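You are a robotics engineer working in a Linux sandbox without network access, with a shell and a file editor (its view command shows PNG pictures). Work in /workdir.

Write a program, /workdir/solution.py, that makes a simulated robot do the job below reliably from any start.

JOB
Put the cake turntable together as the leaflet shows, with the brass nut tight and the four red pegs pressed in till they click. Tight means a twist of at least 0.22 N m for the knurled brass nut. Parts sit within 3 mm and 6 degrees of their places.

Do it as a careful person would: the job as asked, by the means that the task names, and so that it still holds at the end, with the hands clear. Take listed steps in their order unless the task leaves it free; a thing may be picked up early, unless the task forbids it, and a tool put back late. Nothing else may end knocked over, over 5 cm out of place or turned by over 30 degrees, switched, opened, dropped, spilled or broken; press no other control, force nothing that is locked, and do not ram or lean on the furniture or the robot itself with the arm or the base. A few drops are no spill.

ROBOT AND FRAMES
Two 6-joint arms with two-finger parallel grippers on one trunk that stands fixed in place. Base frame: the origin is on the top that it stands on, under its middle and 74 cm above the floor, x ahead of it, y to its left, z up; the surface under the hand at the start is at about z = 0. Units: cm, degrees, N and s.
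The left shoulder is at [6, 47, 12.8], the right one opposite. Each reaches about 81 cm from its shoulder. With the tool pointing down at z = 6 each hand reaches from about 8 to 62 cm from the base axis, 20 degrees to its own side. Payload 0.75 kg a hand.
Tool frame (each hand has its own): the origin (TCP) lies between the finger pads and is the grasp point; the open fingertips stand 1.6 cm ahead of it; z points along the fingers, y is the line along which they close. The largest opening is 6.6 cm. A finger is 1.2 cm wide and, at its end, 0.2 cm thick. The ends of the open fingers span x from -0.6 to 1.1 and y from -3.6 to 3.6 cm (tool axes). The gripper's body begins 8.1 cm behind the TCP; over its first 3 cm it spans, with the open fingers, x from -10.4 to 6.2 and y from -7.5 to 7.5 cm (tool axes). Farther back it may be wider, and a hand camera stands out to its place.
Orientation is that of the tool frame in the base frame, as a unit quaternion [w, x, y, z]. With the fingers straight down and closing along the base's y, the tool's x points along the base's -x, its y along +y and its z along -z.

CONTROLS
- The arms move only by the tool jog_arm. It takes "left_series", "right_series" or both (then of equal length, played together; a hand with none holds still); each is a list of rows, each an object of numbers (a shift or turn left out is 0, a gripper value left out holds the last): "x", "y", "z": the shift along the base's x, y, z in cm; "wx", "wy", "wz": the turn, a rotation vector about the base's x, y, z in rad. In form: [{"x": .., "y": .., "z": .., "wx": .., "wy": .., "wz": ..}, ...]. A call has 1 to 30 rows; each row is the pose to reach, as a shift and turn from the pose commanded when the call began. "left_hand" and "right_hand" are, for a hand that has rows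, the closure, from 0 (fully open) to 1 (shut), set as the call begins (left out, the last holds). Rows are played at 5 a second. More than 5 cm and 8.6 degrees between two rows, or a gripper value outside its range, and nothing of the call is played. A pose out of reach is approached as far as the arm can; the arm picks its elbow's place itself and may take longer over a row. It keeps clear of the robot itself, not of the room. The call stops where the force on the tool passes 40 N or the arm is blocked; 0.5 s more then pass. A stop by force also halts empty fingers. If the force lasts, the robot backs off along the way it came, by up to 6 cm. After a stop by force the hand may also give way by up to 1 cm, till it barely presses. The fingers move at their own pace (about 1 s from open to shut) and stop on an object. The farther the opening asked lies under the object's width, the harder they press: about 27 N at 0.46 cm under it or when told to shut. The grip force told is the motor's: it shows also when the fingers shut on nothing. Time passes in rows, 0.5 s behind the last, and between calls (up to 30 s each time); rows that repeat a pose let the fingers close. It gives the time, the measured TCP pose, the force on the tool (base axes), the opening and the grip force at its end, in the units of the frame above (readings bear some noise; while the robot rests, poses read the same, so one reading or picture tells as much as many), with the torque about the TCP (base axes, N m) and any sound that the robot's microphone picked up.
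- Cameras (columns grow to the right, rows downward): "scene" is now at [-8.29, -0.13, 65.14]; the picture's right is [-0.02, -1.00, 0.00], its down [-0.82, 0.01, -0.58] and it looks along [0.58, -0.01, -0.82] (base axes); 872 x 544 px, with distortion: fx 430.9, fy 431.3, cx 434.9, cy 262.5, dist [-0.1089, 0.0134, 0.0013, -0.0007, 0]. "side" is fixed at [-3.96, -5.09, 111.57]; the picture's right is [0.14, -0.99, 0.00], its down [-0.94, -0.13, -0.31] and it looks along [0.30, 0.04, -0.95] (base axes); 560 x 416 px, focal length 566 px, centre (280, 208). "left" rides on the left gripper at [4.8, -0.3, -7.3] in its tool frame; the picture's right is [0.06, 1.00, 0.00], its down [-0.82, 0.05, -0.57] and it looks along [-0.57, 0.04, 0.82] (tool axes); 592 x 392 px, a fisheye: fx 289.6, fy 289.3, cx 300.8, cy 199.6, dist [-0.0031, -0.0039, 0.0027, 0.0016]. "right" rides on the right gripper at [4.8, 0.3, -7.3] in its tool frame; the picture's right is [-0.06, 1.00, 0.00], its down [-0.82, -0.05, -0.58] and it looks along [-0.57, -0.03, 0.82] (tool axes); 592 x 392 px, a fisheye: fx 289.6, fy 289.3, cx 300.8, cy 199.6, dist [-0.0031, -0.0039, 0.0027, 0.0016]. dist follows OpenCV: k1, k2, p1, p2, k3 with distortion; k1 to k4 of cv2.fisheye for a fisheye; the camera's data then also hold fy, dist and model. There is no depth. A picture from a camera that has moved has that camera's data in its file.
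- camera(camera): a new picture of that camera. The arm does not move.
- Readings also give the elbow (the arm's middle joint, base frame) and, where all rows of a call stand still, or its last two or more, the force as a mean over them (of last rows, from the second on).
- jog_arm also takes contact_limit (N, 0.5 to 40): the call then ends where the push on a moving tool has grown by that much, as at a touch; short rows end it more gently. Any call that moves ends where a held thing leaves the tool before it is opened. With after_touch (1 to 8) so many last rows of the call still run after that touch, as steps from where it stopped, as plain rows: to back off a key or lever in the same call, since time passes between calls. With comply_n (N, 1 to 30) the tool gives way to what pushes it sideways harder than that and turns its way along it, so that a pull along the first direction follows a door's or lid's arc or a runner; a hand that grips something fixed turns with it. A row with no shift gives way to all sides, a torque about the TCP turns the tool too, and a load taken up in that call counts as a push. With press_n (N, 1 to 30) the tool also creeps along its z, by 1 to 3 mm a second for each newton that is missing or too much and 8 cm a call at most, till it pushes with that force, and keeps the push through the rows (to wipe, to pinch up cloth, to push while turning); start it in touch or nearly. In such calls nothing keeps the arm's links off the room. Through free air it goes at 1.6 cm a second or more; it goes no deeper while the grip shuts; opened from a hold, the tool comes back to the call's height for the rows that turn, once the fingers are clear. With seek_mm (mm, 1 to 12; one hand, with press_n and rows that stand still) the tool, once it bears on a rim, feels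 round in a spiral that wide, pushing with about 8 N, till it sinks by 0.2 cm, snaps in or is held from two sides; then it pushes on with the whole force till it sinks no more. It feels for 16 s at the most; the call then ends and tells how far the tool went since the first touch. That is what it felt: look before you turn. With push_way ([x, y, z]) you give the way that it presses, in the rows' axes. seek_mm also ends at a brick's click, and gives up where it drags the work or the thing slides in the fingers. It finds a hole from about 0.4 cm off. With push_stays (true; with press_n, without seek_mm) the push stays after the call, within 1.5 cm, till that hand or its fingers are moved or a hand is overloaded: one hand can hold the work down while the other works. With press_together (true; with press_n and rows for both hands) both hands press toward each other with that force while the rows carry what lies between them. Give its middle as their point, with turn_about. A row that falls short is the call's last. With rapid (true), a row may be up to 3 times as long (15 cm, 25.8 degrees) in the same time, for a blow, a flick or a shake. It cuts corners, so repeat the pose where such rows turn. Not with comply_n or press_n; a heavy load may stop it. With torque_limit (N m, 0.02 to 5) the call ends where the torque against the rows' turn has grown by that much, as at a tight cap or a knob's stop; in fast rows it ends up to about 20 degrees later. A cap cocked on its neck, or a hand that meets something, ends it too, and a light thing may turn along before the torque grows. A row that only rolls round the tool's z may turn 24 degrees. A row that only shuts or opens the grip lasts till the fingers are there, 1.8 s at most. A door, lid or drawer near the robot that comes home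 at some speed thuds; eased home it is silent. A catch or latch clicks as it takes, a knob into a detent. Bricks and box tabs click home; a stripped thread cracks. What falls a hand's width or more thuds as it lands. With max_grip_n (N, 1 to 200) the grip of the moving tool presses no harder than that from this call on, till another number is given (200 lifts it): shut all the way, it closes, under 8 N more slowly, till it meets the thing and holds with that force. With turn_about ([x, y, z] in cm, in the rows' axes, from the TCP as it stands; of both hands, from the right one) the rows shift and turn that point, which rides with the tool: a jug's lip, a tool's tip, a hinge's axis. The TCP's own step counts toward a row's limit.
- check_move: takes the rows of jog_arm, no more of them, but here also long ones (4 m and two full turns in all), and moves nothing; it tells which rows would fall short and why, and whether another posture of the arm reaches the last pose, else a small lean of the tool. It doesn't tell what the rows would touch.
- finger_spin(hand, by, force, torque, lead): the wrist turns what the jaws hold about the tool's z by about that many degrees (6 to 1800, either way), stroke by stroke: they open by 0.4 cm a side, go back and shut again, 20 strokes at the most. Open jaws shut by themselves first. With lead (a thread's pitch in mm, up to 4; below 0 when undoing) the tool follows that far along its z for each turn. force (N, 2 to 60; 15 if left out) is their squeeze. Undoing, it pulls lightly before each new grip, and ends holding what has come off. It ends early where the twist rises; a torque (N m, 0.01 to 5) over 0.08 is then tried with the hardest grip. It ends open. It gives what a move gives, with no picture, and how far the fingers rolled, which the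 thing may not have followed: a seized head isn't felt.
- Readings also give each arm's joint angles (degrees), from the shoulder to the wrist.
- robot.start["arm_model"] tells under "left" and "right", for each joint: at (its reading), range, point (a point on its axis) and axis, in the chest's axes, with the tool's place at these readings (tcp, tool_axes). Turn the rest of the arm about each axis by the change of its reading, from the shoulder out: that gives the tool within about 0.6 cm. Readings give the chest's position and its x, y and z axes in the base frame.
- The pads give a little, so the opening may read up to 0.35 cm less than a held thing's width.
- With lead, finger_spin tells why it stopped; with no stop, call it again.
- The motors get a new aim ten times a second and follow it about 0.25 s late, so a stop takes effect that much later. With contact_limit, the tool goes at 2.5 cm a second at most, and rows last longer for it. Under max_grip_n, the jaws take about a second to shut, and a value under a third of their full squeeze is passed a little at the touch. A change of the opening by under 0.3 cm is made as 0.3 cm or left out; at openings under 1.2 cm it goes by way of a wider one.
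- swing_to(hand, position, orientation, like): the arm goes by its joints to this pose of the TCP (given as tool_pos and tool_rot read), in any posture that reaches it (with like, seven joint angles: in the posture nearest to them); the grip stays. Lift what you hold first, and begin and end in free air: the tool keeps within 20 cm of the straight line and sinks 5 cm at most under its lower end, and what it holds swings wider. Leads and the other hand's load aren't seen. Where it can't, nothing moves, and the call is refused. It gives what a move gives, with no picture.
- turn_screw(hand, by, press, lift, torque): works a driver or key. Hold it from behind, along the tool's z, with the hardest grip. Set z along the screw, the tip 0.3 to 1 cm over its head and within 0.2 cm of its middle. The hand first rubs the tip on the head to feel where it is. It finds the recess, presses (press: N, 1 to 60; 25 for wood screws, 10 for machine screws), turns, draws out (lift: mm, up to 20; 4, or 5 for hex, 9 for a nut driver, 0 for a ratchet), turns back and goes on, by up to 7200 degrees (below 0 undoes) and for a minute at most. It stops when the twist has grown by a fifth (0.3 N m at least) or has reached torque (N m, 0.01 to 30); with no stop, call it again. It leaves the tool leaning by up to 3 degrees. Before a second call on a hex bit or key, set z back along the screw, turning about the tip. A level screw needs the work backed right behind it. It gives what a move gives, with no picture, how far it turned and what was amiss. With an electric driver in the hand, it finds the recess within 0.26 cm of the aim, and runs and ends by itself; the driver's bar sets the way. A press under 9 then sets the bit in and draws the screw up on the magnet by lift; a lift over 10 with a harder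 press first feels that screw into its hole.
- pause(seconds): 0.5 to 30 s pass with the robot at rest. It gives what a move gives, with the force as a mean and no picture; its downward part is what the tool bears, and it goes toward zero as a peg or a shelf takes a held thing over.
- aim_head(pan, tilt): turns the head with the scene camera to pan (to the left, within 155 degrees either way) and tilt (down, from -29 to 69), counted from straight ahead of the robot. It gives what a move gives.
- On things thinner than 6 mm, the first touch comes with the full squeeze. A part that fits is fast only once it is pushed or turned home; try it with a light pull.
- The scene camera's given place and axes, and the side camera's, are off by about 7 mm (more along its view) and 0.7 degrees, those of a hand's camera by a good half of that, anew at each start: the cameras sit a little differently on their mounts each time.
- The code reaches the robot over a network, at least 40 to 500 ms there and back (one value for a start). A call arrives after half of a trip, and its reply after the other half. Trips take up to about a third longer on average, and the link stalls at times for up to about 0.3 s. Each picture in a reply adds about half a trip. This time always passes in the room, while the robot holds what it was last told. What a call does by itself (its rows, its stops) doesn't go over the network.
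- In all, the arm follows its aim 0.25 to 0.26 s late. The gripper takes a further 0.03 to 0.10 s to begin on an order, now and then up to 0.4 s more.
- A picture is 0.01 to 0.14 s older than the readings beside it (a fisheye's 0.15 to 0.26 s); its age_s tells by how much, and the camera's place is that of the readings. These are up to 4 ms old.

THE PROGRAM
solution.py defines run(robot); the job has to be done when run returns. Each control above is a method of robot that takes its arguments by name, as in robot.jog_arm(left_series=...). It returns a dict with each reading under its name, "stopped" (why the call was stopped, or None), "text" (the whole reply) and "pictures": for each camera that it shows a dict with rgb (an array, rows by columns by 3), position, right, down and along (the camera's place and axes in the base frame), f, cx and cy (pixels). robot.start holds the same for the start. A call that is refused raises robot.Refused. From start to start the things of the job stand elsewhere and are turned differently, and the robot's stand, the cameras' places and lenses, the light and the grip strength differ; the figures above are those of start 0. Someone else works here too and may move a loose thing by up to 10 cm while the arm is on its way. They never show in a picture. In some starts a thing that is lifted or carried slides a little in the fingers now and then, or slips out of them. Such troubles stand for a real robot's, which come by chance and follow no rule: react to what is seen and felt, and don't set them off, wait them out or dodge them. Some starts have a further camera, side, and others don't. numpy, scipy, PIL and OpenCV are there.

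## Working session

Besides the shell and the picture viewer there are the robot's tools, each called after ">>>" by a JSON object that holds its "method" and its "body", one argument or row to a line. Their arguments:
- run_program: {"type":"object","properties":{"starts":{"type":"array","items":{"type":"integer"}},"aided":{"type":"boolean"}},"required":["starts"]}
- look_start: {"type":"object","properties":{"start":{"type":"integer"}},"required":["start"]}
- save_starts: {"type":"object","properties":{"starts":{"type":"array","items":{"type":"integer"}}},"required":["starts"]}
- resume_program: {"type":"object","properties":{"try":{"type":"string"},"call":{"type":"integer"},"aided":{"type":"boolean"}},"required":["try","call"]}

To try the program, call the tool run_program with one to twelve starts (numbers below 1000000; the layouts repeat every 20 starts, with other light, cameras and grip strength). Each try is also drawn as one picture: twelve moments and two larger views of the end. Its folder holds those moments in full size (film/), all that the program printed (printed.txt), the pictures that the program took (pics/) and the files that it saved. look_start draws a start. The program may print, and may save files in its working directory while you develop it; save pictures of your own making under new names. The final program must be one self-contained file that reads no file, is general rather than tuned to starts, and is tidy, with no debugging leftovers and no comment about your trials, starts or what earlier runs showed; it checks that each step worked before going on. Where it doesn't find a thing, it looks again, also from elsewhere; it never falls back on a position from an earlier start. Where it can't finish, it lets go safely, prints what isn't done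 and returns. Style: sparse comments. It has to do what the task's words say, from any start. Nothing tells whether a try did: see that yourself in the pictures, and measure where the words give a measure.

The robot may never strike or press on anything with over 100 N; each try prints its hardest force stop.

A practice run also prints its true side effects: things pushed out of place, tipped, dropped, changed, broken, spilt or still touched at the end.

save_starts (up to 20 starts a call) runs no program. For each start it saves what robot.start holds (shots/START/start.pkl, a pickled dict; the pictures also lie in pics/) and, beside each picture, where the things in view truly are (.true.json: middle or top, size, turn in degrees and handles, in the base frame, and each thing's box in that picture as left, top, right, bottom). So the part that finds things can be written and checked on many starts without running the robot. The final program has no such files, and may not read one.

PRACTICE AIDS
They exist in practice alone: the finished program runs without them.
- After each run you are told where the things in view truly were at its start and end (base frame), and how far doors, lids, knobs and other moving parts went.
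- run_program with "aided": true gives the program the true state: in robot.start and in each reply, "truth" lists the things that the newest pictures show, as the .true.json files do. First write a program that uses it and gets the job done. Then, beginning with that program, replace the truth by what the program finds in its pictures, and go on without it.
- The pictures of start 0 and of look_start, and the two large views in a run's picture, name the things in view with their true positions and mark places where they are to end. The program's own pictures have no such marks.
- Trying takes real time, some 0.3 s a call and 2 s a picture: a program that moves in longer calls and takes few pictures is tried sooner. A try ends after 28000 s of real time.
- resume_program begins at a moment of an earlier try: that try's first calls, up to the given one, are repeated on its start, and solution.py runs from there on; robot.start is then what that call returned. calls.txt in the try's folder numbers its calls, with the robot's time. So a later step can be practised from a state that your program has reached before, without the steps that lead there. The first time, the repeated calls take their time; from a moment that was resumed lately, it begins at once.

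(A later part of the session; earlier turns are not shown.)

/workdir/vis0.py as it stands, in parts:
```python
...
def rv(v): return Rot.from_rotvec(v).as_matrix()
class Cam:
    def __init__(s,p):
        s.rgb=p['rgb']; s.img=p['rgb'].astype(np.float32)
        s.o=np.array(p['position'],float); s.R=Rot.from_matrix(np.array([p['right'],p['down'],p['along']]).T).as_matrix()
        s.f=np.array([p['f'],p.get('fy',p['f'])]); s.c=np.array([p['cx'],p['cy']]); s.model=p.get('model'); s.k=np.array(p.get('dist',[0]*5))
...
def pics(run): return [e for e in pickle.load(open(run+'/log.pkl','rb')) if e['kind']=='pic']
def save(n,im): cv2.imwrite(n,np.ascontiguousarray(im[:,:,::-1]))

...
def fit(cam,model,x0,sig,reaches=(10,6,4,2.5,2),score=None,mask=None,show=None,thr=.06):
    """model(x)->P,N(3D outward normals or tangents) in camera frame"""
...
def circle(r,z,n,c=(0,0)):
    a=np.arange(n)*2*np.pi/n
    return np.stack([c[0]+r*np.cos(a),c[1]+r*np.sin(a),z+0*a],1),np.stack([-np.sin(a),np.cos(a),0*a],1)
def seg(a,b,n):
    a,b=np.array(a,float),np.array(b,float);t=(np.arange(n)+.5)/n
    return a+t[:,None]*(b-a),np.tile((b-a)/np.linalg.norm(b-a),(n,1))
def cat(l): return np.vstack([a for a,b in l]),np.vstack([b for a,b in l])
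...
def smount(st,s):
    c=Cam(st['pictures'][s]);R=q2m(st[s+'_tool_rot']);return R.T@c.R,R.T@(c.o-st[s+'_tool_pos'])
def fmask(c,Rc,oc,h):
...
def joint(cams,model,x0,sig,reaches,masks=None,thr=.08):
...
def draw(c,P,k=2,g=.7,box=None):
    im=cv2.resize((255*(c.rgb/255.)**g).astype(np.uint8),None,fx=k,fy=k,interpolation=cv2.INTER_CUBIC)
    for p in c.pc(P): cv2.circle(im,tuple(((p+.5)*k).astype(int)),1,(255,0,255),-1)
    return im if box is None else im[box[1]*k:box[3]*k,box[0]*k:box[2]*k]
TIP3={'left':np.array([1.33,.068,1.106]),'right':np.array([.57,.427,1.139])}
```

View /workdir/m1.png

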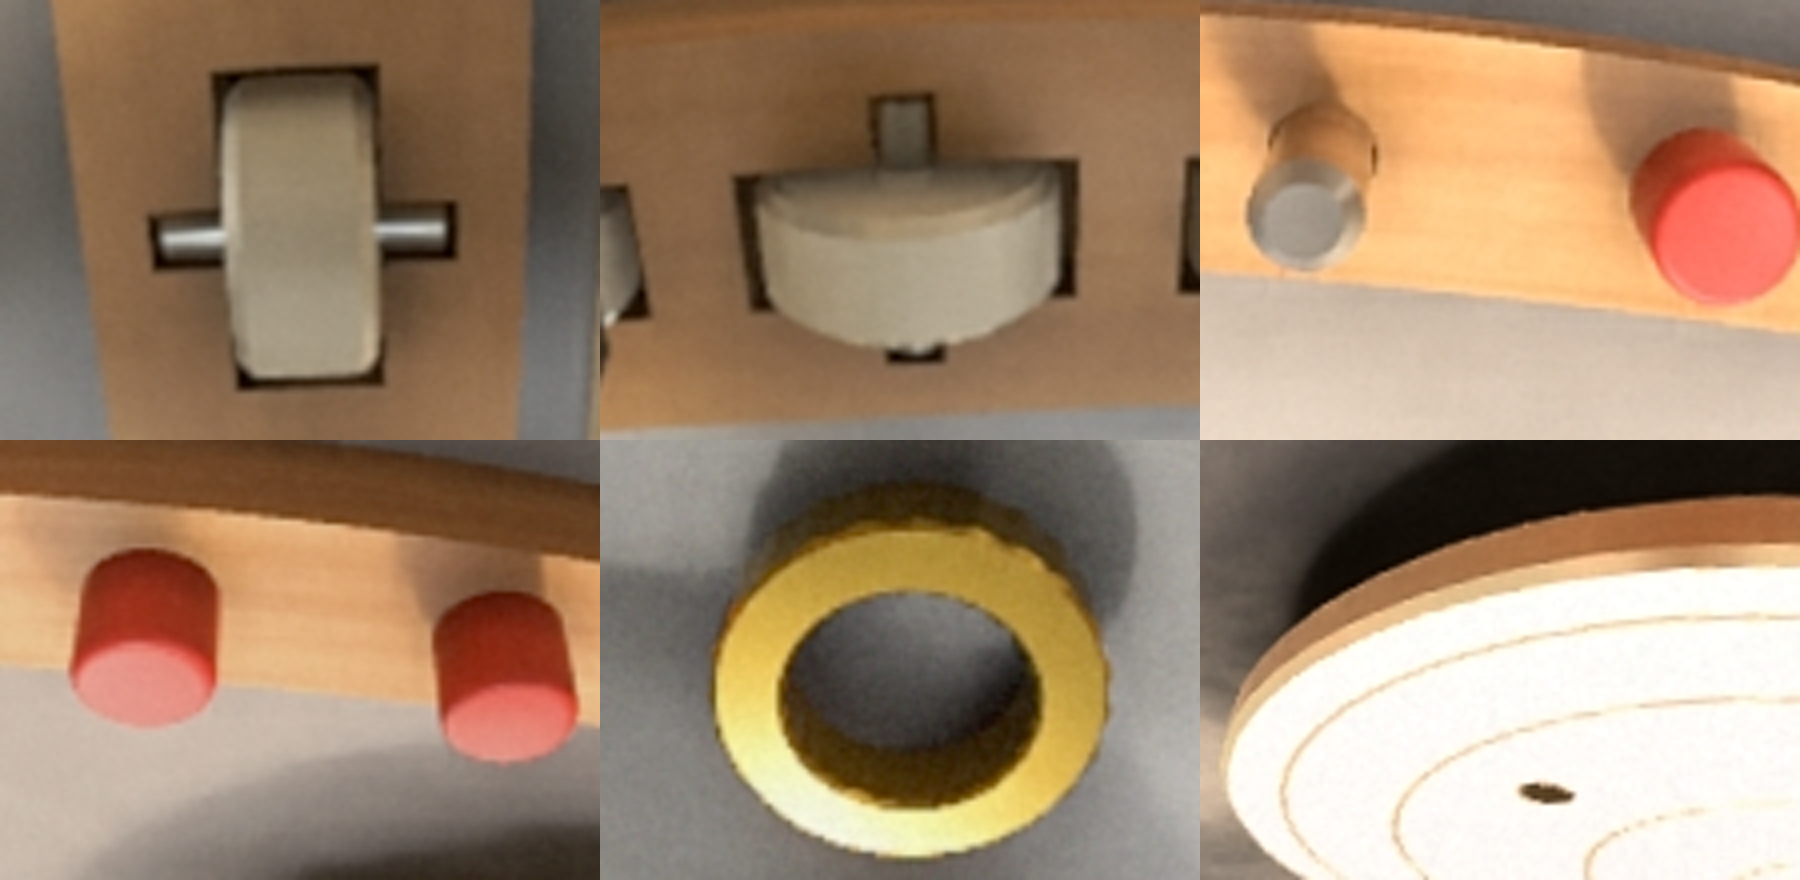

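```bash
cd /workdir
python3 - <<'E'
from vis0 import *
P=pics('runs/003_start3');st=pickle.load(open('shots/3/start.pkl','rb'))
def place(PT,x,c): 
    R=rv(x[3:6]);return (PT[0]@R.T+x[:3]-c.o)@c.R,PT[1]@R.T@c.R
def solve(idx,geo,g0,p0s,gs,reaches=(8,6,4,3,2),ps=[2,2,2,.05,.05,.05]):
    cams=[Cam(P[i]['pic']) for i in idx];X=[];masks=[]
    for i,c,p0 in zip(idx,cams,p0s):
        s=P[i]['side'];Rc,oc=smount(st,s);m=fmask(c,Rc,oc-TIP3[s],3.3);masks.append(m);best=None;B=geo(g0,c.o-p0[:3])
        for dz in (-.3,.3):
          for dx in (-.6,0,.6):
           for dy in (-.6,0,.6):
            x,q=fit(c,lambda x:place(B,x,c),np.array(p0)+[dx,dy,dz,0,0,0],ps,reaches=(10,6,4,3),mask=m)
            if best is None or q['good']>best[1]['good']: best=x,q
        X.append(best[0])
    n=len(g0);eyes=[rv(x[3:]).T@(c.o-x[:3]) for x,c in zip(X,cams)]
    x=joint(cams,lambda x,j:place(geo(x[:n],eyes[j]),x[n+6*j:n+6+6*j],cams[j]),np.r_[g0,np.ravel(X)],np.r_[gs,np.tile(ps,len(idx))],reaches,masks,thr=.05)
    print(x[:n].round(3).tolist())
    for j in range(len(idx)): print(x[n+6*j:n+3+6*j],np.degrees(x[n+3+6*j:n+6+6*j]))
    return [(cams[j],place(geo(x[:n],eyes[j]),x[n+6*j:n+6+6*j],cams[j])[0]) for j in range(len(idx))]
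def rack(g,eye):
    w,l,a,b,c,d=g;o=[seg([s*w,-l,0],[s*w,l,0],40) for s in(1,-1)]+[seg([-w,s*l,0],[w,s*l,0],6) for s in(1,-1)]
    for k in range(8):
        y=(k-3.5)*4.7;t=np.sign(eye[1]-y);s=np.sign(eye[0])
        o+=[seg([-b,y+t*a,0],[b,y+t*a,0],5)]+[seg([s*c,y-d,0],[s*c,y+d,0],2) for s in((1,-1) if abs(eye[0])<2 else [s])]+[seg([s*1.1,y+t*d,0],[s*c,y+t*d,0],2) for s in((1,-1) if abs(eye[0])<2 else [s]) for t in (1,-1)]
    return cat(o)
a=solve([20,21,22],rack,[2.3,19.3,1.8,.83,1.6,.33],[[20,-20.45,3.9,0,.03,-.02]]*3,np.ones(6))
def arc(r,z,c,a0,a1,n):
    a=np.linspace(a0,a1,n);return np.stack([c[0]+r*np.cos(a),c[1]+r*np.sin(a),z+0*a],1),np.stack([-np.sin(a),np.cos(a),0*a],1)
def prack(g,eye):
    w,l0,l1,r,h,rs,hs=g;o=[seg([s*w,-l0,0],[s*w,l1,0],30) for s in(1,-1)]+[seg([-w,s,0],[w,s,0],6) for s in(-l0,l1)]
    for k in range(5):
        y=k*4.6;an=np.arctan2(eye[1]-y,eye[0]);rr,hh=(r,h) if k else (rs,hs)
        o+=[arc(rr-.03,hh-.03,(0,y),an+1.8,an+4.5,10)]+([arc(rr,0,(0,y),an-1.3,an+1.3,10)] if k else [])+[seg([rr*np.cos(an+s),y+rr*np.sin(an+s),hh*.3],[rr*np.cos(an+s),y+rr*np.sin(an+s),hh*.9],4) for s in(1.45,-1.45)]
    return cat(o)
b=solve([12,13],prack,[1.7,2,20.4,.9,1.4,.6,2.4],[[18.7,17.8,3.2,0,-.045,-.05]]*2,np.ones(7)*.5,ps=[2,2,2,.02,.02,.02])
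save('m1.png',np.vstack([np.hstack([draw(c,p,box=(100,0,500,230)) for c,p in a[1:]]),np.hstack([draw(b[0][0],b[0][1],box=(190,40,590,220)),draw(b[1][0],b[1][1],box=(140,40,540,220))])]))
E
```

```text
med 0.12 good 0.9 408
[2.31, 18.747, 1.98, 0.48, 1.596, 0.132]
[ 19.83 -21.65   4.16] [-2.04  1.56 -0.98]
[ 19.96 -21.54   4.14] [-2.    1.64 -1.04]
[ 20.05 -21.11   4.37] [-1.36  3.78 -1.03]
med 0.12 good 0.91 231
[1.605, 1.997, 19.977, 0.886, 1.449, 0.576, 2.543]
[18.18 17.1   3.26] [-0.93 -2.7  -3.2 ]
[17.56 16.63  4.12] [ -0.84 -13.    -3.63]
```

View /workdir/m1.png

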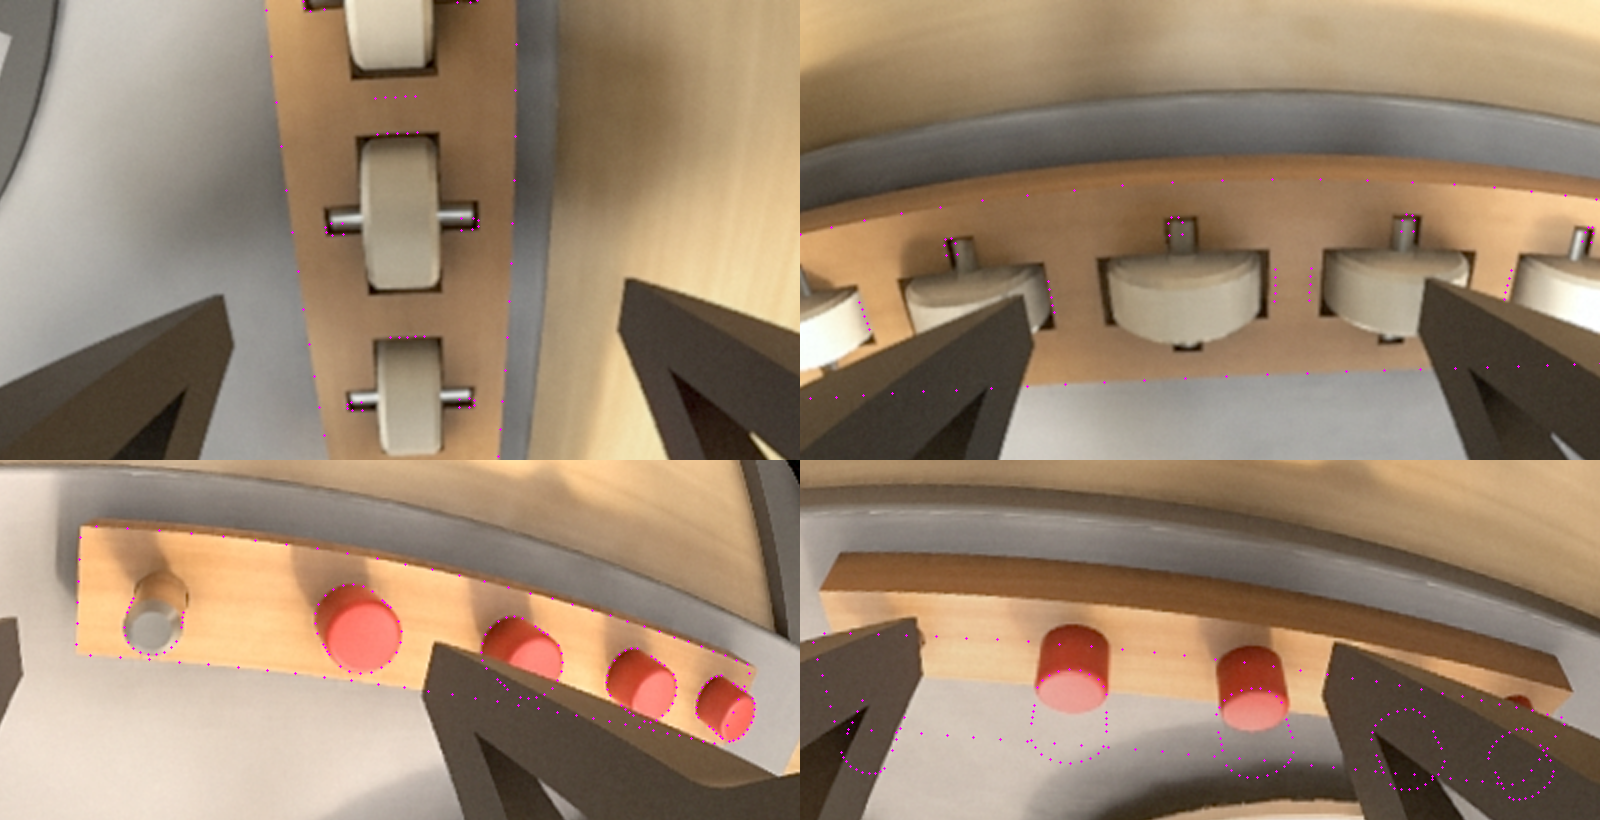

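```bash
cd /workdir
mkdir -p src; cat > src/a_geometry.py <<'E'
"""Assembles the cake turntable: base, eight rollers, cover, nut, spindle, platter, four pegs."""
import itertools

import cv2
import numpy as np
from scipy.spatial.transform import Rotation

X, Y, Z = np.eye(3)
DOWN = np.diag([-1.0, 1.0, -1.0])


class Failed(Exception):
    """A step could not be finished."""


def turn(axis, degrees):
    return spin(np.radians(degrees) * np.asarray(axis, float))


def spin(vector):
    return cv2.Rodrigues(np.asarray(vector, float))[0]


def rotvec(matrix):
    return Rotation.from_matrix(matrix).as_rotvec()


def frame(position=(0, 0, 0), rotation=np.eye(3)):
    pose = np.eye(4)
    pose[:3, :3], pose[:3, 3] = rotation, position
    return pose


def inverse(pose):
    return frame(-pose[:3, :3].T @ pose[:3, 3], pose[:3, :3].T)


def carry(pose, points):
    return np.asarray(points, float) @ pose[:3, :3].T + pose[:3, 3]


def shifted(pose, by):
    return frame(pose[:3, 3] + by, pose[:3, :3])


def nudged(pose, change):
    return frame(pose[:3, 3] + change[:3], spin(change[3:]) @ pose[:3, :3])


def difference(pose, origin):
    return np.r_[pose[:3, 3] - origin[:3, 3], rotvec(pose[:3, :3] @ origin[:3, :3].T)]


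def upright(position, yaw=0.0):
    return frame(position, turn(Z, yaw))


def yaw_of(pose):
    return float(np.degrees(np.arctan2(pose[1, 0], pose[0, 0])))


def tilt_of(pose):
    return float(np.degrees(np.arccos(np.clip(pose[2, 2], -1, 1))))


def wrap(angle, period=360.0):
    return (angle + period / 2) % period - period / 2


def length(vectors):
    return np.linalg.norm(vectors, axis=-1)


def unit(vectors):
    return vectors / (length(vectors)[..., None] + 1e-12)


def gap(a, b):
    return float(length(a[:2, 3] - b[:2, 3]))
E
cat > src/b_vision.py <<'E'


# An outline is an array of edge points: place, tangent, inward direction, colour cue.
ANY, BRIGHT, DARK, GREEN, TEAL, WOOD, RED, BRASS, PALE, GREY = range(10)
CUES = np.array([[.33, .33, .33], [.33, .33, .33], [-.33, -.33, -.33], [0, 1, 0], [-1, .6, .4],
                 [1, 0, -1], [1, -1, 0], [.5, .5, -1], [.1, .3, .6], [-.8, 0, .8]], np.float32)


def edge_points(places, tangents, inward, cue):
    places = np.atleast_2d(places)
    return np.hstack([places, np.broadcast_to(tangents, places.shape),
                      np.broadcast_to(inward, places.shape), np.full((len(places), 1), cue)])


def line(a, b, count, inward, cue):
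    a, b = np.asarray(a, float), np.asarray(b, float)
    steps = (np.arange(count)[:, None] + .5) / count
    return edge_points(a + steps * (b - a), unit(b - a), inward, cue)


def radials(count):
    angles = (np.arange(count) + .5) * 2 * np.pi / count
    return np.c_[np.cos(angles), np.sin(angles), np.zeros(count)]


def ring(radius, centre, count, cue):
    out = radials(count)
    return edge_points(centre + radius * out, np.cross(Z, out), -out, cue)


def moved(edges, pose):
    rotation = pose[:3, :3].T
    return np.hstack([carry(pose, edges[:, :3]), edges[:, 3:6] @ rotation, edges[:, 6:9] @ rotation, edges[:, 9:]])


def around(edges, count):
    return np.vstack([moved(edges, upright((0, 0, 0), 360 * k / count)) for k in range(count)])


def silhouette(profile, eye, cue, count, per_cm=5):
    """Outline of a convex turned body; its profile runs (radius, z) from the top down."""
    profile = np.asarray(profile, float)
    slopes = np.diff(profile, axis=0)
    normals = np.vstack([[0, 1], unit(np.c_[-slopes[:, 1], slopes[:, 0]]), [0, -1]])
    out, parts = radials(count), []
    for (radius, z), above, below in zip(profile, normals, normals[1:]):
        places = radius * out + z * Z
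        faces = [n[0] * out + n[1] * Z for n in (above, below)]
        front = [((eye - places) * face).sum(1) > 0 for face in faces]
        parts.append(edge_points(places, np.cross(Z, out), -faces[0] - faces[1], cue)[front[0] != front[1]])
    for a, b, normal in zip(profile, profile[1:], normals[1:]):
        cosine = (normal[0] * a[0] - normal[1] * (eye[2] - a[1])) / (normal[0] * length(eye[:2]) + 1e-9)
        if abs(cosine) < 1:
            for angle in np.arctan2(eye[1], eye[0]) + np.array([1, -1]) * np.arccos(cosine):
                way = np.array([np.cos(angle), np.sin(angle), 0])
                parts.append(line(a[0] * way + a[1] * Z, b[0] * way + b[1] * Z, int(length(b - a) * per_cm),
                                  -normal[0] * way - normal[1] * Z, cue))
    return np.vstack(parts)


def unhidden(edges, eye, radius, low, high, pose=np.eye(4)):
    """The edge points whose line of sight misses a cylinder."""
    back = inverse(pose)
    start = carry(back, edges[:, :3])
    way = carry(back, eye) - start
    ends = (np.array([[low], [high]]) - start[:, 2]) / np.where(abs(way[:, 2]) < 1e-9, 1e-9, way[:, 2])
    first, last = np.maximum(ends.min(0), 0), np.minimum(ends.max(0), 1)
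    nearest = np.clip(-(start * way)[:, :2].sum(1) / ((way[:, :2] ** 2).sum(1) + 1e-9), first, last)
    return edges[(first >= last) | (length(start[:, :2] + nearest[:, None] * way[:, :2]) > radius)]


def sample(image, pixels):
    flat = np.asarray(pixels, np.float32).reshape(pixels.shape[0], -1, 2)
    values = cv2.remap(image, flat, None, cv2.INTER_LINEAR, borderMode=cv2.BORDER_REPLICATE)
    return values.reshape(pixels.shape[:-1] + image.shape[2:])


class Fit:
    """A pose found in a picture, with how many edge points were in view and what share agreed."""

    def __init__(self, pose, seen=0, share=0.0):
        self.pose, self.seen, self.share = pose, seen, share

    def good(self, share=.55, seen=30):
        return self.share >= share and self.seen >= seen


class View:
    def __init__(self, picture):
        axes = np.array([picture[k] for k in ('right', 'down', 'along')], float).T
        self.pose = frame(picture['position'], spin(rotvec(axes)))
        self.focal = np.array([picture['f'], picture.get('fy', picture['f'])])
        self.centre = np.array([picture['cx'], picture['cy']])
        self.fisheye = picture.get('model') == 'fisheye'
        self.dist = np.r_[picture.get('dist', ()), np.zeros(5)]
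        self.rgb = cv2.GaussianBlur(np.asarray(picture['rgb'], np.float32), (0, 0), .6)
        self.log = np.log(self.rgb + 14)
        self.blind = np.ones(self.rgb.shape[:2], np.float32)
        self.blind[3:-3, 3:-3] = 0

    def lens(self, points):
        x, y, z = points[..., 0], points[..., 1], points[..., 2]
        k = self.dist
        if self.fisheye:
            radius = np.hypot(x, y) + 1e-9
            angle = np.arctan2(radius, z)
            a2 = angle * angle
            gain = angle * (1 + a2 * (k[0] + a2 * (k[1] + a2 * (k[2] + a2 * k[3])))) / radius
            return np.stack([x * gain, y * gain], -1) * self.focal + self.centre
        x, y = np.clip(x / np.maximum(z, 1e-3), -1.6, 1.6), np.clip(y / np.maximum(z, 1e-3), -1.6, 1.6)
        r2 = x * x + y * y
        gain = 1 + r2 * (k[0] + r2 * (k[1] + r2 * k[4]))
        return np.stack([x * gain + 2 * k[2] * x * y + k[3] * (r2 + 2 * x * x),
                         y * gain + 2 * k[3] * x * y + k[2] * (r2 + 2 * y * y)], -1) * self.focal + self.centre

    def project(self, points):
        return self.lens((np.asarray(points, float) - self.pose[:3, 3]) @ self.pose[:3, :3])

    def rays(self):
        """Each pixel's direction in a fisheye's own axes."""
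        rows, columns = np.indices(self.blind.shape)
        offset = (np.stack([columns, rows], -1) - self.centre) / self.focal
        angle = length(offset)
        return np.dstack([unit(offset) * np.sin(angle)[..., None], np.cos(angle)]).astype(np.float32)

    def visible(self, points):
        return sample(self.blind, self.project(points)[:, None])[:, 0] < .1

    def colours(self, points):
        """Log colours at those of the points that are in view."""
        return sample(self.log, self.project(points)[:, None])[:, 0][self.visible(points)]

    def edges(self, shape, pose):
        """A shape's edge points in the world, with their pixels and inward normals."""
        edges = moved(shape(carry(inverse(pose), self.pose[:3, 3])), pose)
        pixels = self.project(edges[:, :3])
        normals = unit(self.project(edges[:, :3] + .01 * edges[:, 3:6]) - pixels)[:, ::-1] * [1, -1]
        inward = self.project(edges[:, :3] + .01 * edges[:, 6:9]) - pixels
        normals *= np.where((normals * inward).sum(1) < 0, -1, 1)[:, None]
        return edges[:, :3], pixels, normals, edges[:, 9].astype(int)

    def matches(self, shape, pose, reach):
        """For each visible edge point, the nearest fitting step in colour along its normal."""
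        points, pixels, normals, cues = self.edges(shape, pose)
        keep = sample(self.blind, pixels[:, None])[:, 0] < .1
        points, pixels, normals, cues = points[keep], pixels[keep], normals[keep], cues[keep]
        if not len(points):
            return points, pixels, normals, np.zeros(0, bool)
        steps = np.arange(-reach - 1.5, reach + 1.6, .5)
        grid = pixels[:, None] + steps[:, None] * normals[:, None]
        along = normals[:, None, ::-1] * [1, -1]
        colours = sum(sample(self.rgb, grid + k * along) for k in (-1, 0, 1)) / 3
        change = np.log((colours[:, 5:-1] + 14) / (colours[:, 1:-5] + 14))
        strength = np.where(cues[:, None] == ANY, .6 * length(change), np.einsum('nkc,nc->nk', change, CUES[cues]))
        strength *= sample(self.blind, grid[:, 3:-3]) < .5
        steps, rows = steps[3:-3], np.arange(len(points))
        padded = np.pad(strength, ((0, 0), (1, 1)), constant_values=9)
        peaks = (strength >= padded[:, :-2]) & (strength >= padded[:, 2:])
        best = np.argmax(peaks * np.sqrt(np.clip(strength, 0, .6)) * (1 - .5 * (steps / reach) ** 2), 1)
        slope = np.einsum('nkc,nc->nk', colours[:, 4:-2] - colours[:, 2:-4],
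                          colours[rows, best + 5] - colours[rows, best + 1])
        weight = np.maximum(slope, 0) ** 3 * (abs(steps - steps[best, None]) < 1.3) + 1e-9
        offsets = (weight * steps).sum(1) / weight.sum(1)
        return points, pixels + offsets[:, None] * normals, normals, peaks[rows, best] & (strength[rows, best] > .05)

    def refine(self, shape, pose, spread, prior=None, reaches=(6, 4, 3, 2.5)):
        """Robust fit of a shape's pose; spread is the prior's width in cm (3) and degrees (3)."""
        prior = pose if prior is None else prior
        stiffness = 1 / (np.asarray(spread, float) * np.r_[1, 1, 1, np.radians([1, 1, 1])]) ** 2
        for reach in reaches:
            points, targets, normals, found = self.matches(shape, pose, reach)
            if found.sum() < 6:
                return Fit(pose, len(points))
            own = carry(inverse(pose), points)
            for _ in range(3):
                points = carry(pose, own)
                misses = ((self.project(points) - targets) * normals).sum(1)
                pull = np.stack([((self.project(points + 1e-3 * axis) - targets) * normals).sum(1) - misses
                                 for axis in (X, Y, Z)], 1) / 1e-3
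                jacobian = np.hstack([pull, np.cross(points - pose[:3, 3], pull)])
                weights = found / (1 + (misses / (.35 * reach)) ** 2) ** 2
                weighted = jacobian.T * weights
                pose = nudged(pose, -np.linalg.solve(weighted @ jacobian + np.diag(stiffness),
                                                     weighted @ misses + stiffness * difference(pose, prior)))
        return Fit(pose, len(points), float(np.mean(found & (abs(misses) < 1.0))))

    def search(self, shape, pose, span, spread, yaws=(0,), tries=4):
        """Best fit within span (cm along x, y, z) of a pose."""
        distance = length(pose[:3, 3] - self.pose[:3, 3])
        step = max(2.5 * distance / self.focal[0], np.sqrt(span[0] * span[1]) / 14)
        blur = step * self.focal[0] / distance
        axes = [np.arange(-(s // d), s // d + 1) * d for s, d in zip(span, (step, step, 2.5 * step))]
        shifts = np.stack(np.meshgrid(*axes), -1).reshape(-1, 3)
        soft = cv2.GaussianBlur(self.log, (0, 0), .4 * blur)
        options = []
        for yaw in yaws:
            start = frame(pose[:3, 3], turn(Z, yaw) @ pose[:3, :3])
            points, _, normals, cues = self.edges(shape, start)
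            chosen = np.random.default_rng(0).permutation(len(points))[:140]
            pixels = self.project(points[chosen] + shifts[:, None])
            across = .7 * blur * normals[chosen]
            change = sample(soft, pixels + across) - sample(soft, pixels - across)
            strength = np.einsum('gnc,nc->gn', change, CUES[cues[chosen]])
            strength = np.where(cues[chosen] == ANY, .6 * abs(strength), strength)
            seen = sample(self.blind, pixels) < .1
            scores = (np.clip(strength, -.1, .25) * seen).sum(1) / (seen.sum(1) + 12)
            options += [(scores[k], shifted(start, shifts[k])) for k in np.argsort(-scores)[:40]]
        starts = []
        for _, start in sorted(options, key=lambda option: -option[0]):
            if len(starts) < tries and all(length(difference(start, s) * [1, 1, .4, 0, 0, 6]) > 2.2 * step for s in starts):
                starts.append(start)
        reaches = (max(6, 1.8 * blur), max(5, blur), 4, 3, 2.5)
        fits = [self.refine(shape, start, spread, pose, reaches) for start in starts]
        return max(fits, key=lambda fit: fit.share * fit.seen / (fit.seen + 12))

    def peaks(self, cue, z, kernel, count=3, scale=3):
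        """Places at a height where a colour cue best matches a kernel, a function of x and y."""
        xs, ys = np.arange(2, 66, 1 / scale), np.arange(-58, 62, 1 / scale)
        pixels = self.project(np.stack(np.broadcast_arrays(xs[:, None], ys, z), -1))
        near = np.arange(-24 * scale, 24 * scale + 1) / scale
        weights = kernel(near[:, None], near[None]).astype(np.float32)
        for sign in (1, -1):
            weights[weights * sign > 0] /= abs(weights[weights * sign > 0].sum())
        response = cv2.filter2D(sample(cue, pixels), -1, weights, borderType=cv2.BORDER_REPLICATE)
        response[sample(self.blind, pixels) > .1] = -9
        places = []
        for _ in range(count):
            i, j = np.unravel_index(response.argmax(), response.shape)
            places.append(np.array([xs[i], ys[j], z]))
            cv2.circle(response, (int(j), int(i)), 3 * scale, -9, -1)
        return places
E
cat > src/c_shapes.py <<'E'


# Sizes in cm. A part's frame lies in its top face; a roller's in its middle, x along the axle.
MAT = 1.4
BASE_TOP, BASE_RADIUS, POCKET_RING, POST = 7.4, 9.7, 7.37, 2.52
RACK_TOP, RACK_PITCH, AXLE_DEPTH = 3.8, 4.7, .3
STAND_TOP, STAND_PITCH = 3.05, 4.6
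COVER_PLATE, HUB_RADIUS, HUB = .2, 2.53, 1.22
NUT_RADIUS, NUT_BORE, NUT = 2.22, 1.48, 1.2
PLATTER_RADIUS, PLATTER, PEG_RING = 11.0, 2.6, 6.66
PEG_RADIUS, PEG_HEAD, PEG = .9, 1.45, 2.2
SPINDLE_RADIUS, SPINDLE = .6, 3.8
AXLE_ALONG_X = frame(rotation=turn(Y, 90))
SIDES = (1, -1)


def pocket_edges(cue):
    parts = [line((-.75, t * 1.806, 0), (.75, t * 1.806, 0), 4, t * Y, cue) for t in SIDES]
    parts += [line((s * 1.604, -.28, 0), (s * 1.604, .28, 0), 2, s * X, cue) for s in SIDES]
    for s, t in itertools.product(SIDES, SIDES):
        parts.append(line((s * .827, t * .45, 0), (s * .827, t * 1.75, 0), 3, s * X, cue))
        parts.append(line((s * .92, t * .333, 0), (s * 1.55, t * .333, 0), 2, t * Y, cue))
    return np.vstack(parts)


def pocket(k):
    return upright((0, 0, 0), 45 * k) @ frame((POCKET_RING, 0, -AXLE_DEPTH))


def rack_slot(k):
    return frame((0, (3.5 - k) * RACK_PITCH, -AXLE_DEPTH))


def stand_slot(k):
    """Slot 0 holds the spindle, slots 1 to 4 the pegs."""
    return frame((0, (k - 2) * STAND_PITCH, PEG_HEAD if k else 2.55))


def peg_hole(k):
    return upright((0, 0, 0), 45 + 90 * k) @ frame((PEG_RING, 0, 0))


BASE_POCKETS = around(moved(pocket_edges(GREEN), frame((POCKET_RING, 0, 0))), 8)
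RACK_POCKETS = np.vstack([moved(pocket_edges(WOOD), frame(rack_slot(k)[:3, 3] * Y)) for k in range(8)])
WINDOWS = around(np.vstack([line((POCKET_RING + s * .9, -1.7, 0), (POCKET_RING + s * .9, 1.7, 0), 5, s * X, DARK) for s in SIDES]
                           + [line((POCKET_RING - .8, t * 1.8, 0), (POCKET_RING + .8, t * 1.8, 0), 3, t * Y, DARK) for t in SIDES]), 8)


def clear_of_rollers(edges, eye, seats):
    for seat in seats:
        edges = unhidden(edges, eye, 1.66, -.76, .76, seat @ AXLE_ALONG_X)
    return edges


def facing(edges, eye):
    """Which of a top face's edges show the wall below them."""
    return ((eye - edges[:, :3]) * edges[:, 6:9]).sum(1) < 0


def base_shape(eye, filled=()):
    rim = ring(BASE_RADIUS, 0, 110, TEAL)
    rim[facing(rim, eye), 9] = GREEN
    edges = clear_of_rollers(np.vstack([rim, BASE_POCKETS]), eye, [pocket(k) for k in filled])
    return np.vstack([unhidden(edges, eye, 1.55, 0, POST), ring(.69, POST * Z, 14, DARK)])


def board(half_x, half_y, height, eye):
    parts = []
    for s in SIDES:
        parts.append(line((s * half_x, -half_y, 0), (s * half_x, half_y, 0), int(3 * half_y), -s * X, WOOD))
        parts.append(line((-half_x, s * half_y, 0), (half_x, s * half_y, 0), 8, -s * Y, WOOD))
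    edges = np.vstack(parts)
    edges[facing(edges, eye), 2] = -height
    return edges


def rack_shape(eye, filled=range(8)):
    pockets = RACK_POCKETS.copy()
    pockets[:, 9] = BRIGHT
    edges = np.vstack([board(2.31, 18.75, RACK_TOP - MAT, eye), pockets])
    return clear_of_rollers(edges, eye, [rack_slot(k) for k in filled])


def roller_shape(eye, sunk=False):
    own = carry(inverse(AXLE_ALONG_X), eye)
    wheel = silhouette([(1.45, .7), (1.6, .55), (1.6, -.55), (1.45, -.7)], own, ANY, 56, 8)
    axle = unhidden(silhouette([(.25, 1.5), (.25, -1.5)], own, ANY, 12, 6), own, 1.62, -.78, .78)
    edges = moved(np.vstack([unhidden(wheel, own, .3, -1.5, 1.5), axle]), AXLE_ALONG_X)
    return edges[edges[:, 2] > AXLE_DEPTH + .05] if sunk else edges


def peg_shape(eye):
    return silhouette([(PEG_RADIUS - .08, 0), (PEG_RADIUS, -.08), (PEG_RADIUS, -PEG_HEAD)], eye, RED, 36, 7)


def spindle_shape(eye, showing=SPINDLE):
    edges = silhouette([(.45, 0), (SPINDLE_RADIUS, -.15), (SPINDLE_RADIUS, .15 - SPINDLE), (.45, -SPINDLE)], eye, ANY, 28, 7)
    return edges[edges[:, 2] > -showing - .01]


def stand_shape(eye, filled=range(5)):
    edges = board(1.6, 11.2, STAND_TOP - MAT, eye)
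    parts = []
    for k in filled:
        seat = stand_slot(k)
        own = carry(inverse(seat), eye)
        edges = unhidden(edges, eye, PEG_RADIUS + .1 if k else SPINDLE_RADIUS + .1, -3, 0, seat)
        parts.append(moved(peg_shape(own) if k else spindle_shape(own, 1.2), seat))
    return np.vstack([edges] + parts)


def cover_shape(eye):
    edges = np.vstack([ring(BASE_RADIUS, 0, 110, DARK), WINDOWS])
    edges[facing(edges, eye), 2] = -COVER_PLATE
    return np.vstack([unhidden(edges, eye, HUB_RADIUS + .1, 0, HUB), ring(1.48, HUB * Z, 16, ANY),
                      ring(HUB_RADIUS, HUB * Z, 16, ANY)])


def nut_shape(eye):
    upper, lower = ring(NUT_BORE, 0, 36, BRASS), ring(NUT_BORE, -NUT * Z, 36, BRASS)
    inner = np.vstack([upper, lower]) * np.r_[np.ones(6), -np.ones(3), 1]
    other = np.where(inner[:, 2] < 0, 0, -NUT)
    through = inner[:, :3] + (eye - inner[:, :3]) * ((other - inner[:, 2]) / (eye[2] - inner[:, 2]))[:, None]
    return np.vstack([silhouette([(NUT_RADIUS, 0), (NUT_RADIUS, -NUT)], eye, BRASS, 56),
                      inner[length(through[:, :2]) < NUT_BORE]])


def platter_shape(eye, pegs=()):
    edges = np.vstack([ring(PLATTER_RADIUS, 0, 110, BRIGHT), ring(.664, 0, 20, DARK)]
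                      + [ring(.4, peg_hole(k)[:3, 3], 14, DARK) for k in range(4)])
    for k in pegs:
        edges = unhidden(edges, eye, PEG_RADIUS + .1, -.1, PEG_HEAD + .3, peg_hole(k))
    return edges


def finger_shape(opening):
    """Silhouette of both fingers, in a frame between their tips."""
    parts = []
    for s in SIDES:
        near, far = np.array([.5, s * (opening / 2 - .03), 0]), np.array([-.49, s * (opening / 2 - .03), 0])
        back, out = np.array([-.367, s * .104, -1]), np.array([.194, s * .457, -1])
        parts += [line(near - .08 * X, far + .08 * X, 14, s * Y, ANY),
                  line(far + .1 * back, far + 3 * back, 16, s * Y, ANY),
                  line(near + s * .17 * Y + .2 * out, near + s * .17 * Y + 2.5 * out, 16, -X, ANY)]
    edges = np.vstack(parts)
    edges[:, 9] = DARK
    return edges
E
cat > build.py <<'E'
import sys,glob
src=''.join(open(f).read() for f in sorted(glob.glob('src/*.py')))
open('lib.py','w').write(src)
extra=''.join('\n\n'+open(f).read() for f in sys.argv[1:])
open('solution.py','w').write(src+extra)
E
cat > src/d_survey.py <<'E'


def disc_kernel(inner, outer, rim):
    def kernel(x, y):
        radius = np.hypot(x, y)
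        return 1.0 * ((radius >= inner) & (radius < outer)) - ((radius > outer + .3 * rim) & (radius < outer + 1.3 * rim))
    return kernel


def board_kernel(half_x, half_y, yaw):
    def kernel(x, y):
        c, s = np.cos(np.radians(yaw)), np.sin(np.radians(yaw))
        beyond = np.maximum(abs(c * x + s * y) - half_x, abs(c * y - s * x) - half_y)
        return 1.0 * (beyond < 0) - ((beyond > .4) & (beyond < 1.8))
    return kernel


def peg_row_kernel(yaw):
    def kernel(x, y):
        spots = [carry(upright((0, 0, 0), yaw) @ stand_slot(k), (0, 0, 0)) for k in range(1, 5)]
        radius = np.min([np.hypot(x - spot[0], y - spot[1]) for spot in spots], 0)
        return 1.0 * (radius < .9) - ((radius > 1.3) & (radius < 2.1))
    return kernel


def find_in_scene(view, name, shape, z):
    """Searches the whole table for a part or rack that stands level at a known height."""
    cue, kernels, yaws, span = {
        'base': (TEAL, [(0, disc_kernel(0, 9.5, 2))], np.arange(-20, 25, 5), 1.2),
        'cover': (DARK, [(0, disc_kernel(0, 9.5, 1.5))], np.arange(-20, 25, 5), 1.2),
        'platter': (BRIGHT, [(0, disc_kernel(0, 10.8, 1.5))], np.arange(-45, 45, 6), 1.2),
        'nut': (BRASS, [(0, disc_kernel(1.4, 2.3, 1))], (0,), .8),
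        'rack': (WOOD, [(a, board_kernel(2.4, 18.8, a)) for a in range(-12, 13, 4)], (-1.5, 0, 1.5), 1.5),
        'stand': (RED, [(a, peg_row_kernel(a)) for a in range(-12, 13, 6)], (-2, 0, 2), 1.5)}[name]
    image = view.log @ CUES[cue]
    spread = (3, 3, .3, .5, .5, .1 if name == 'nut' else 40)
    fits = [view.search(shape, upright(place, yaw), (span, span, 0), spread, yaws, tries=1)
            for yaw, kernel in kernels for place in view.peaks(image, z, kernel, 4 if len(kernels) == 1 else 1)]
    return max(fits, key=lambda fit: fit.share * fit.seen / (fit.seen + 12))
E
python3 build.py; cat > t_scene.py <<'E'
from lib import *
import pickle,json,glob,time,sys
np.set_printoptions(precision=2,suppress=True,linewidth=200)
T={'base':(base_shape,BASE_TOP,'turntable base'),'cover':(cover_shape,MAT+COVER_PLATE,'roller cover'),'platter':(platter_shape,MAT+PLATTER,'turntable platter'),'nut':(nut_shape,MAT+NUT,'knurled brass nut'),'rack':(rack_shape,RACK_TOP,'roller'),'stand':(stand_shape,STAND_TOP,'steel spindle')}
t0=time.time()
for s in range(20):
    st=pickle.load(open(f'shots/{s}/start.pkl','rb'));v=View(st['pictures']['scene']);th=json.load(open(f'shots/{s}/pics/000_scene.true.json'))['things']
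    o=''
    for n,(sh,z,tn) in T.items():
        f=find_in_scene(v,n,sh,z);tt=[t for t in th if t['name']==tn];p=f.pose@(stand_slot(0) if n=='stand' else np.eye(4))
        e=p[:2,3]-np.mean([t['centre'] for t in tt],0)[:2]
        o+=f"{n[:4]} {e[0]:4.1f},{e[1]:4.1f} {wrap(yaw_of(p)-tt[0]['yaw'],45):3.0f} {f.share:.2f}|"
    print(s,o)
print(time.time()-t0)
E
python3 t_scene.py
```

```text
0 base  1.2,-0.1   1 0.99|cove  1.4,-0.1   1 0.98|plat  0.3,-0.2   1 0.89|nut  0.7,-0.4   0 1.00|rack  1.1,-0.3   1 0.95|stan  0.6,-0.3   1 0.92|
1 base  0.5,-0.6  -1 0.96|cove -0.0,-0.7  -1 0.99|plat  0.4,-0.6  -1 0.84|nut  0.3,-0.3  -0 1.00|rack -0.1,-0.4  -1 0.94|stan  0.4,-0.2  -0 0.96|
2 base  0.3, 0.3   0 0.96|cove  0.2, 0.4   0 0.96|plat -0.3, 0.3  -0 0.87|nut -0.1, 0.2  -1 1.00|rack  0.0, 0.3  -0 0.93|stan -0.1, 0.2   0 0.97|
3 base  0.4, 1.2   1 0.96|cove  0.7, 1.2   1 0.99|plat -0.2, 1.4   1 0.91|nut  0.2, 1.1  -0 0.97|rack  0.4, 4.2   1 0.54|stan  0.0, 1.1   1 0.98|
4 base  0.7,-0.7   1 0.91|cove  1.0,-0.8   1 0.97|plat -0.0,-0.8   1 0.84|nut  0.4,-1.0   1 0.98|rack  0.6,-0.9   1 0.88|stan  0.4,-0.8   1 0.94|
5 base  1.0, 0.7  -0 0.97|cove  0.8, 0.8  -0 0.99|plat  0.7, 0.6  -0 0.87|nut  0.5, 0.7  -0 1.00|rack  0.6, 0.8  -0 0.91|stan  0.8, 0.7  -0 0.98|
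6 base  0.4,-0.1   0 0.98|cove  0.2,-0.3  -0 1.00|plat  0.3,-0.0   0 0.87|nut  0.3,-0.1  -0 0.96|rack  0.1,-0.3  -0 0.94|stan  0.3, 0.0   0 0.98|
7 base  1.7,-1.3  -1 0.98|cove  1.1,-1.5  -1 0.99|plat  1.8,-1.3  -1 0.94|nut  1.7,-1.0  -0 1.00|rack  1.9,38.9  -1 0.25|stan  1.9,-0.9  -0 0.99|
8 base -0.1, 0.7   0 0.99|cove  0.2, 0.4   0 0.98|plat -0.4, 0.8   0 0.84|nut  0.1, 0.6   1 0.94|rack -0.1, 0.3  -0 0.91|stan -0.1, 0.7   1 0.96|
9 base  1.9, 0.6  -0 0.97|cove  1.9, 0.5  -0 1.00|plat  1.7, 0.6  -0 0.89|nut  1.7, 0.6  -0 0.98|rack  1.7, 2.0  -1 0.60|stan  1.8, 0.6  -0 0.94|
10 base -1.0,-0.2   0 0.95|cove -1.0,-0.3   0 0.99|plat -1.6,-0.3   0 0.83|nut -1.4,-0.3   0 1.00|rack -1.2,-0.3   1 0.87|stan -1.3,-0.3   1 0.95|
11 base  0.3,-0.4  -0 0.93|cove -0.0,-0.5  -0 0.98|plat -0.0,-0.5  -0 0.84|nut  0.0,-0.3  -0 0.96|rack -0.2,-0.3  -0 0.88|stan  0.1,-0.2  -0 0.94|
12 base -0.7,-0.9  -0 0.95|cove -0.9,-1.1  -0 1.00|plat -1.2,-0.9  -0 0.88|nut -0.9,-0.9   1 0.98|rack -1.0, 0.3  -0 0.59|stan -0.9,-0.8   0 0.96|
13 base -0.1,-0.4  -0 0.93|cove -0.6,-0.4  -0 0.96|plat -0.2,-0.5  -0 0.85|nut -0.5,-0.4  -0 1.00|rack -0.7,-0.2  -0 0.94|stan -0.2,-0.3  -0 0.98|
14 base  0.3, 1.3   1 0.94|cove  0.3, 1.0   1 0.98|plat -0.2, 1.4   0 0.78|nut  0.4, 1.4   1 0.95|rack -0.0, 1.1   0 0.92|stan  0.2, 1.6   1 0.94|
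15 base -0.2,-0.5  -0 0.96|cove -0.4,-0.6  -0 1.00|plat -0.7,-0.5  -0 0.85|nut -0.5,-0.5   2 0.98|rack -0.4, 4.1  -0 0.75|stan -0.4,-0.4  -0 0.95|
16 base  0.4,-0.1   0 0.98|cove  0.2,-0.2   0 0.97|plat  0.1,-0.1   0 0.92|nut -0.1,-0.2  -0 0.97|rack  0.1, 1.1   0 0.59|stan  0.1,-0.2   0 0.96|
17 base  0.5, 0.8   0 0.96|cove  0.5, 0.9   0 0.98|plat  0.1, 0.7   0 0.81|nut -0.1, 0.6  -0 1.00|rack  0.4, 0.7   0 0.91|stan  0.2, 0.6   0 0.94|
18 base  0.7,-0.5  -0 0.97|cove  0.5,-0.5  -0 0.98|plat  0.5,-0.5  -0 0.85|nut  0.4,-0.5   0 0.98|rack  0.4,-0.5  -0 0.95|stan  0.5,-0.4  -0 0.97|
19 base -0.2,-0.5   0 0.96|cove -0.2,-0.5   1 0.97|plat -0.9,-0.7   1 0.78|nut -0.9,-0.8  -0 0.99|rack -0.3,-0.6   1 0.95|stan -0.6,-0.7   0 0.98|
17.28115677833557
```

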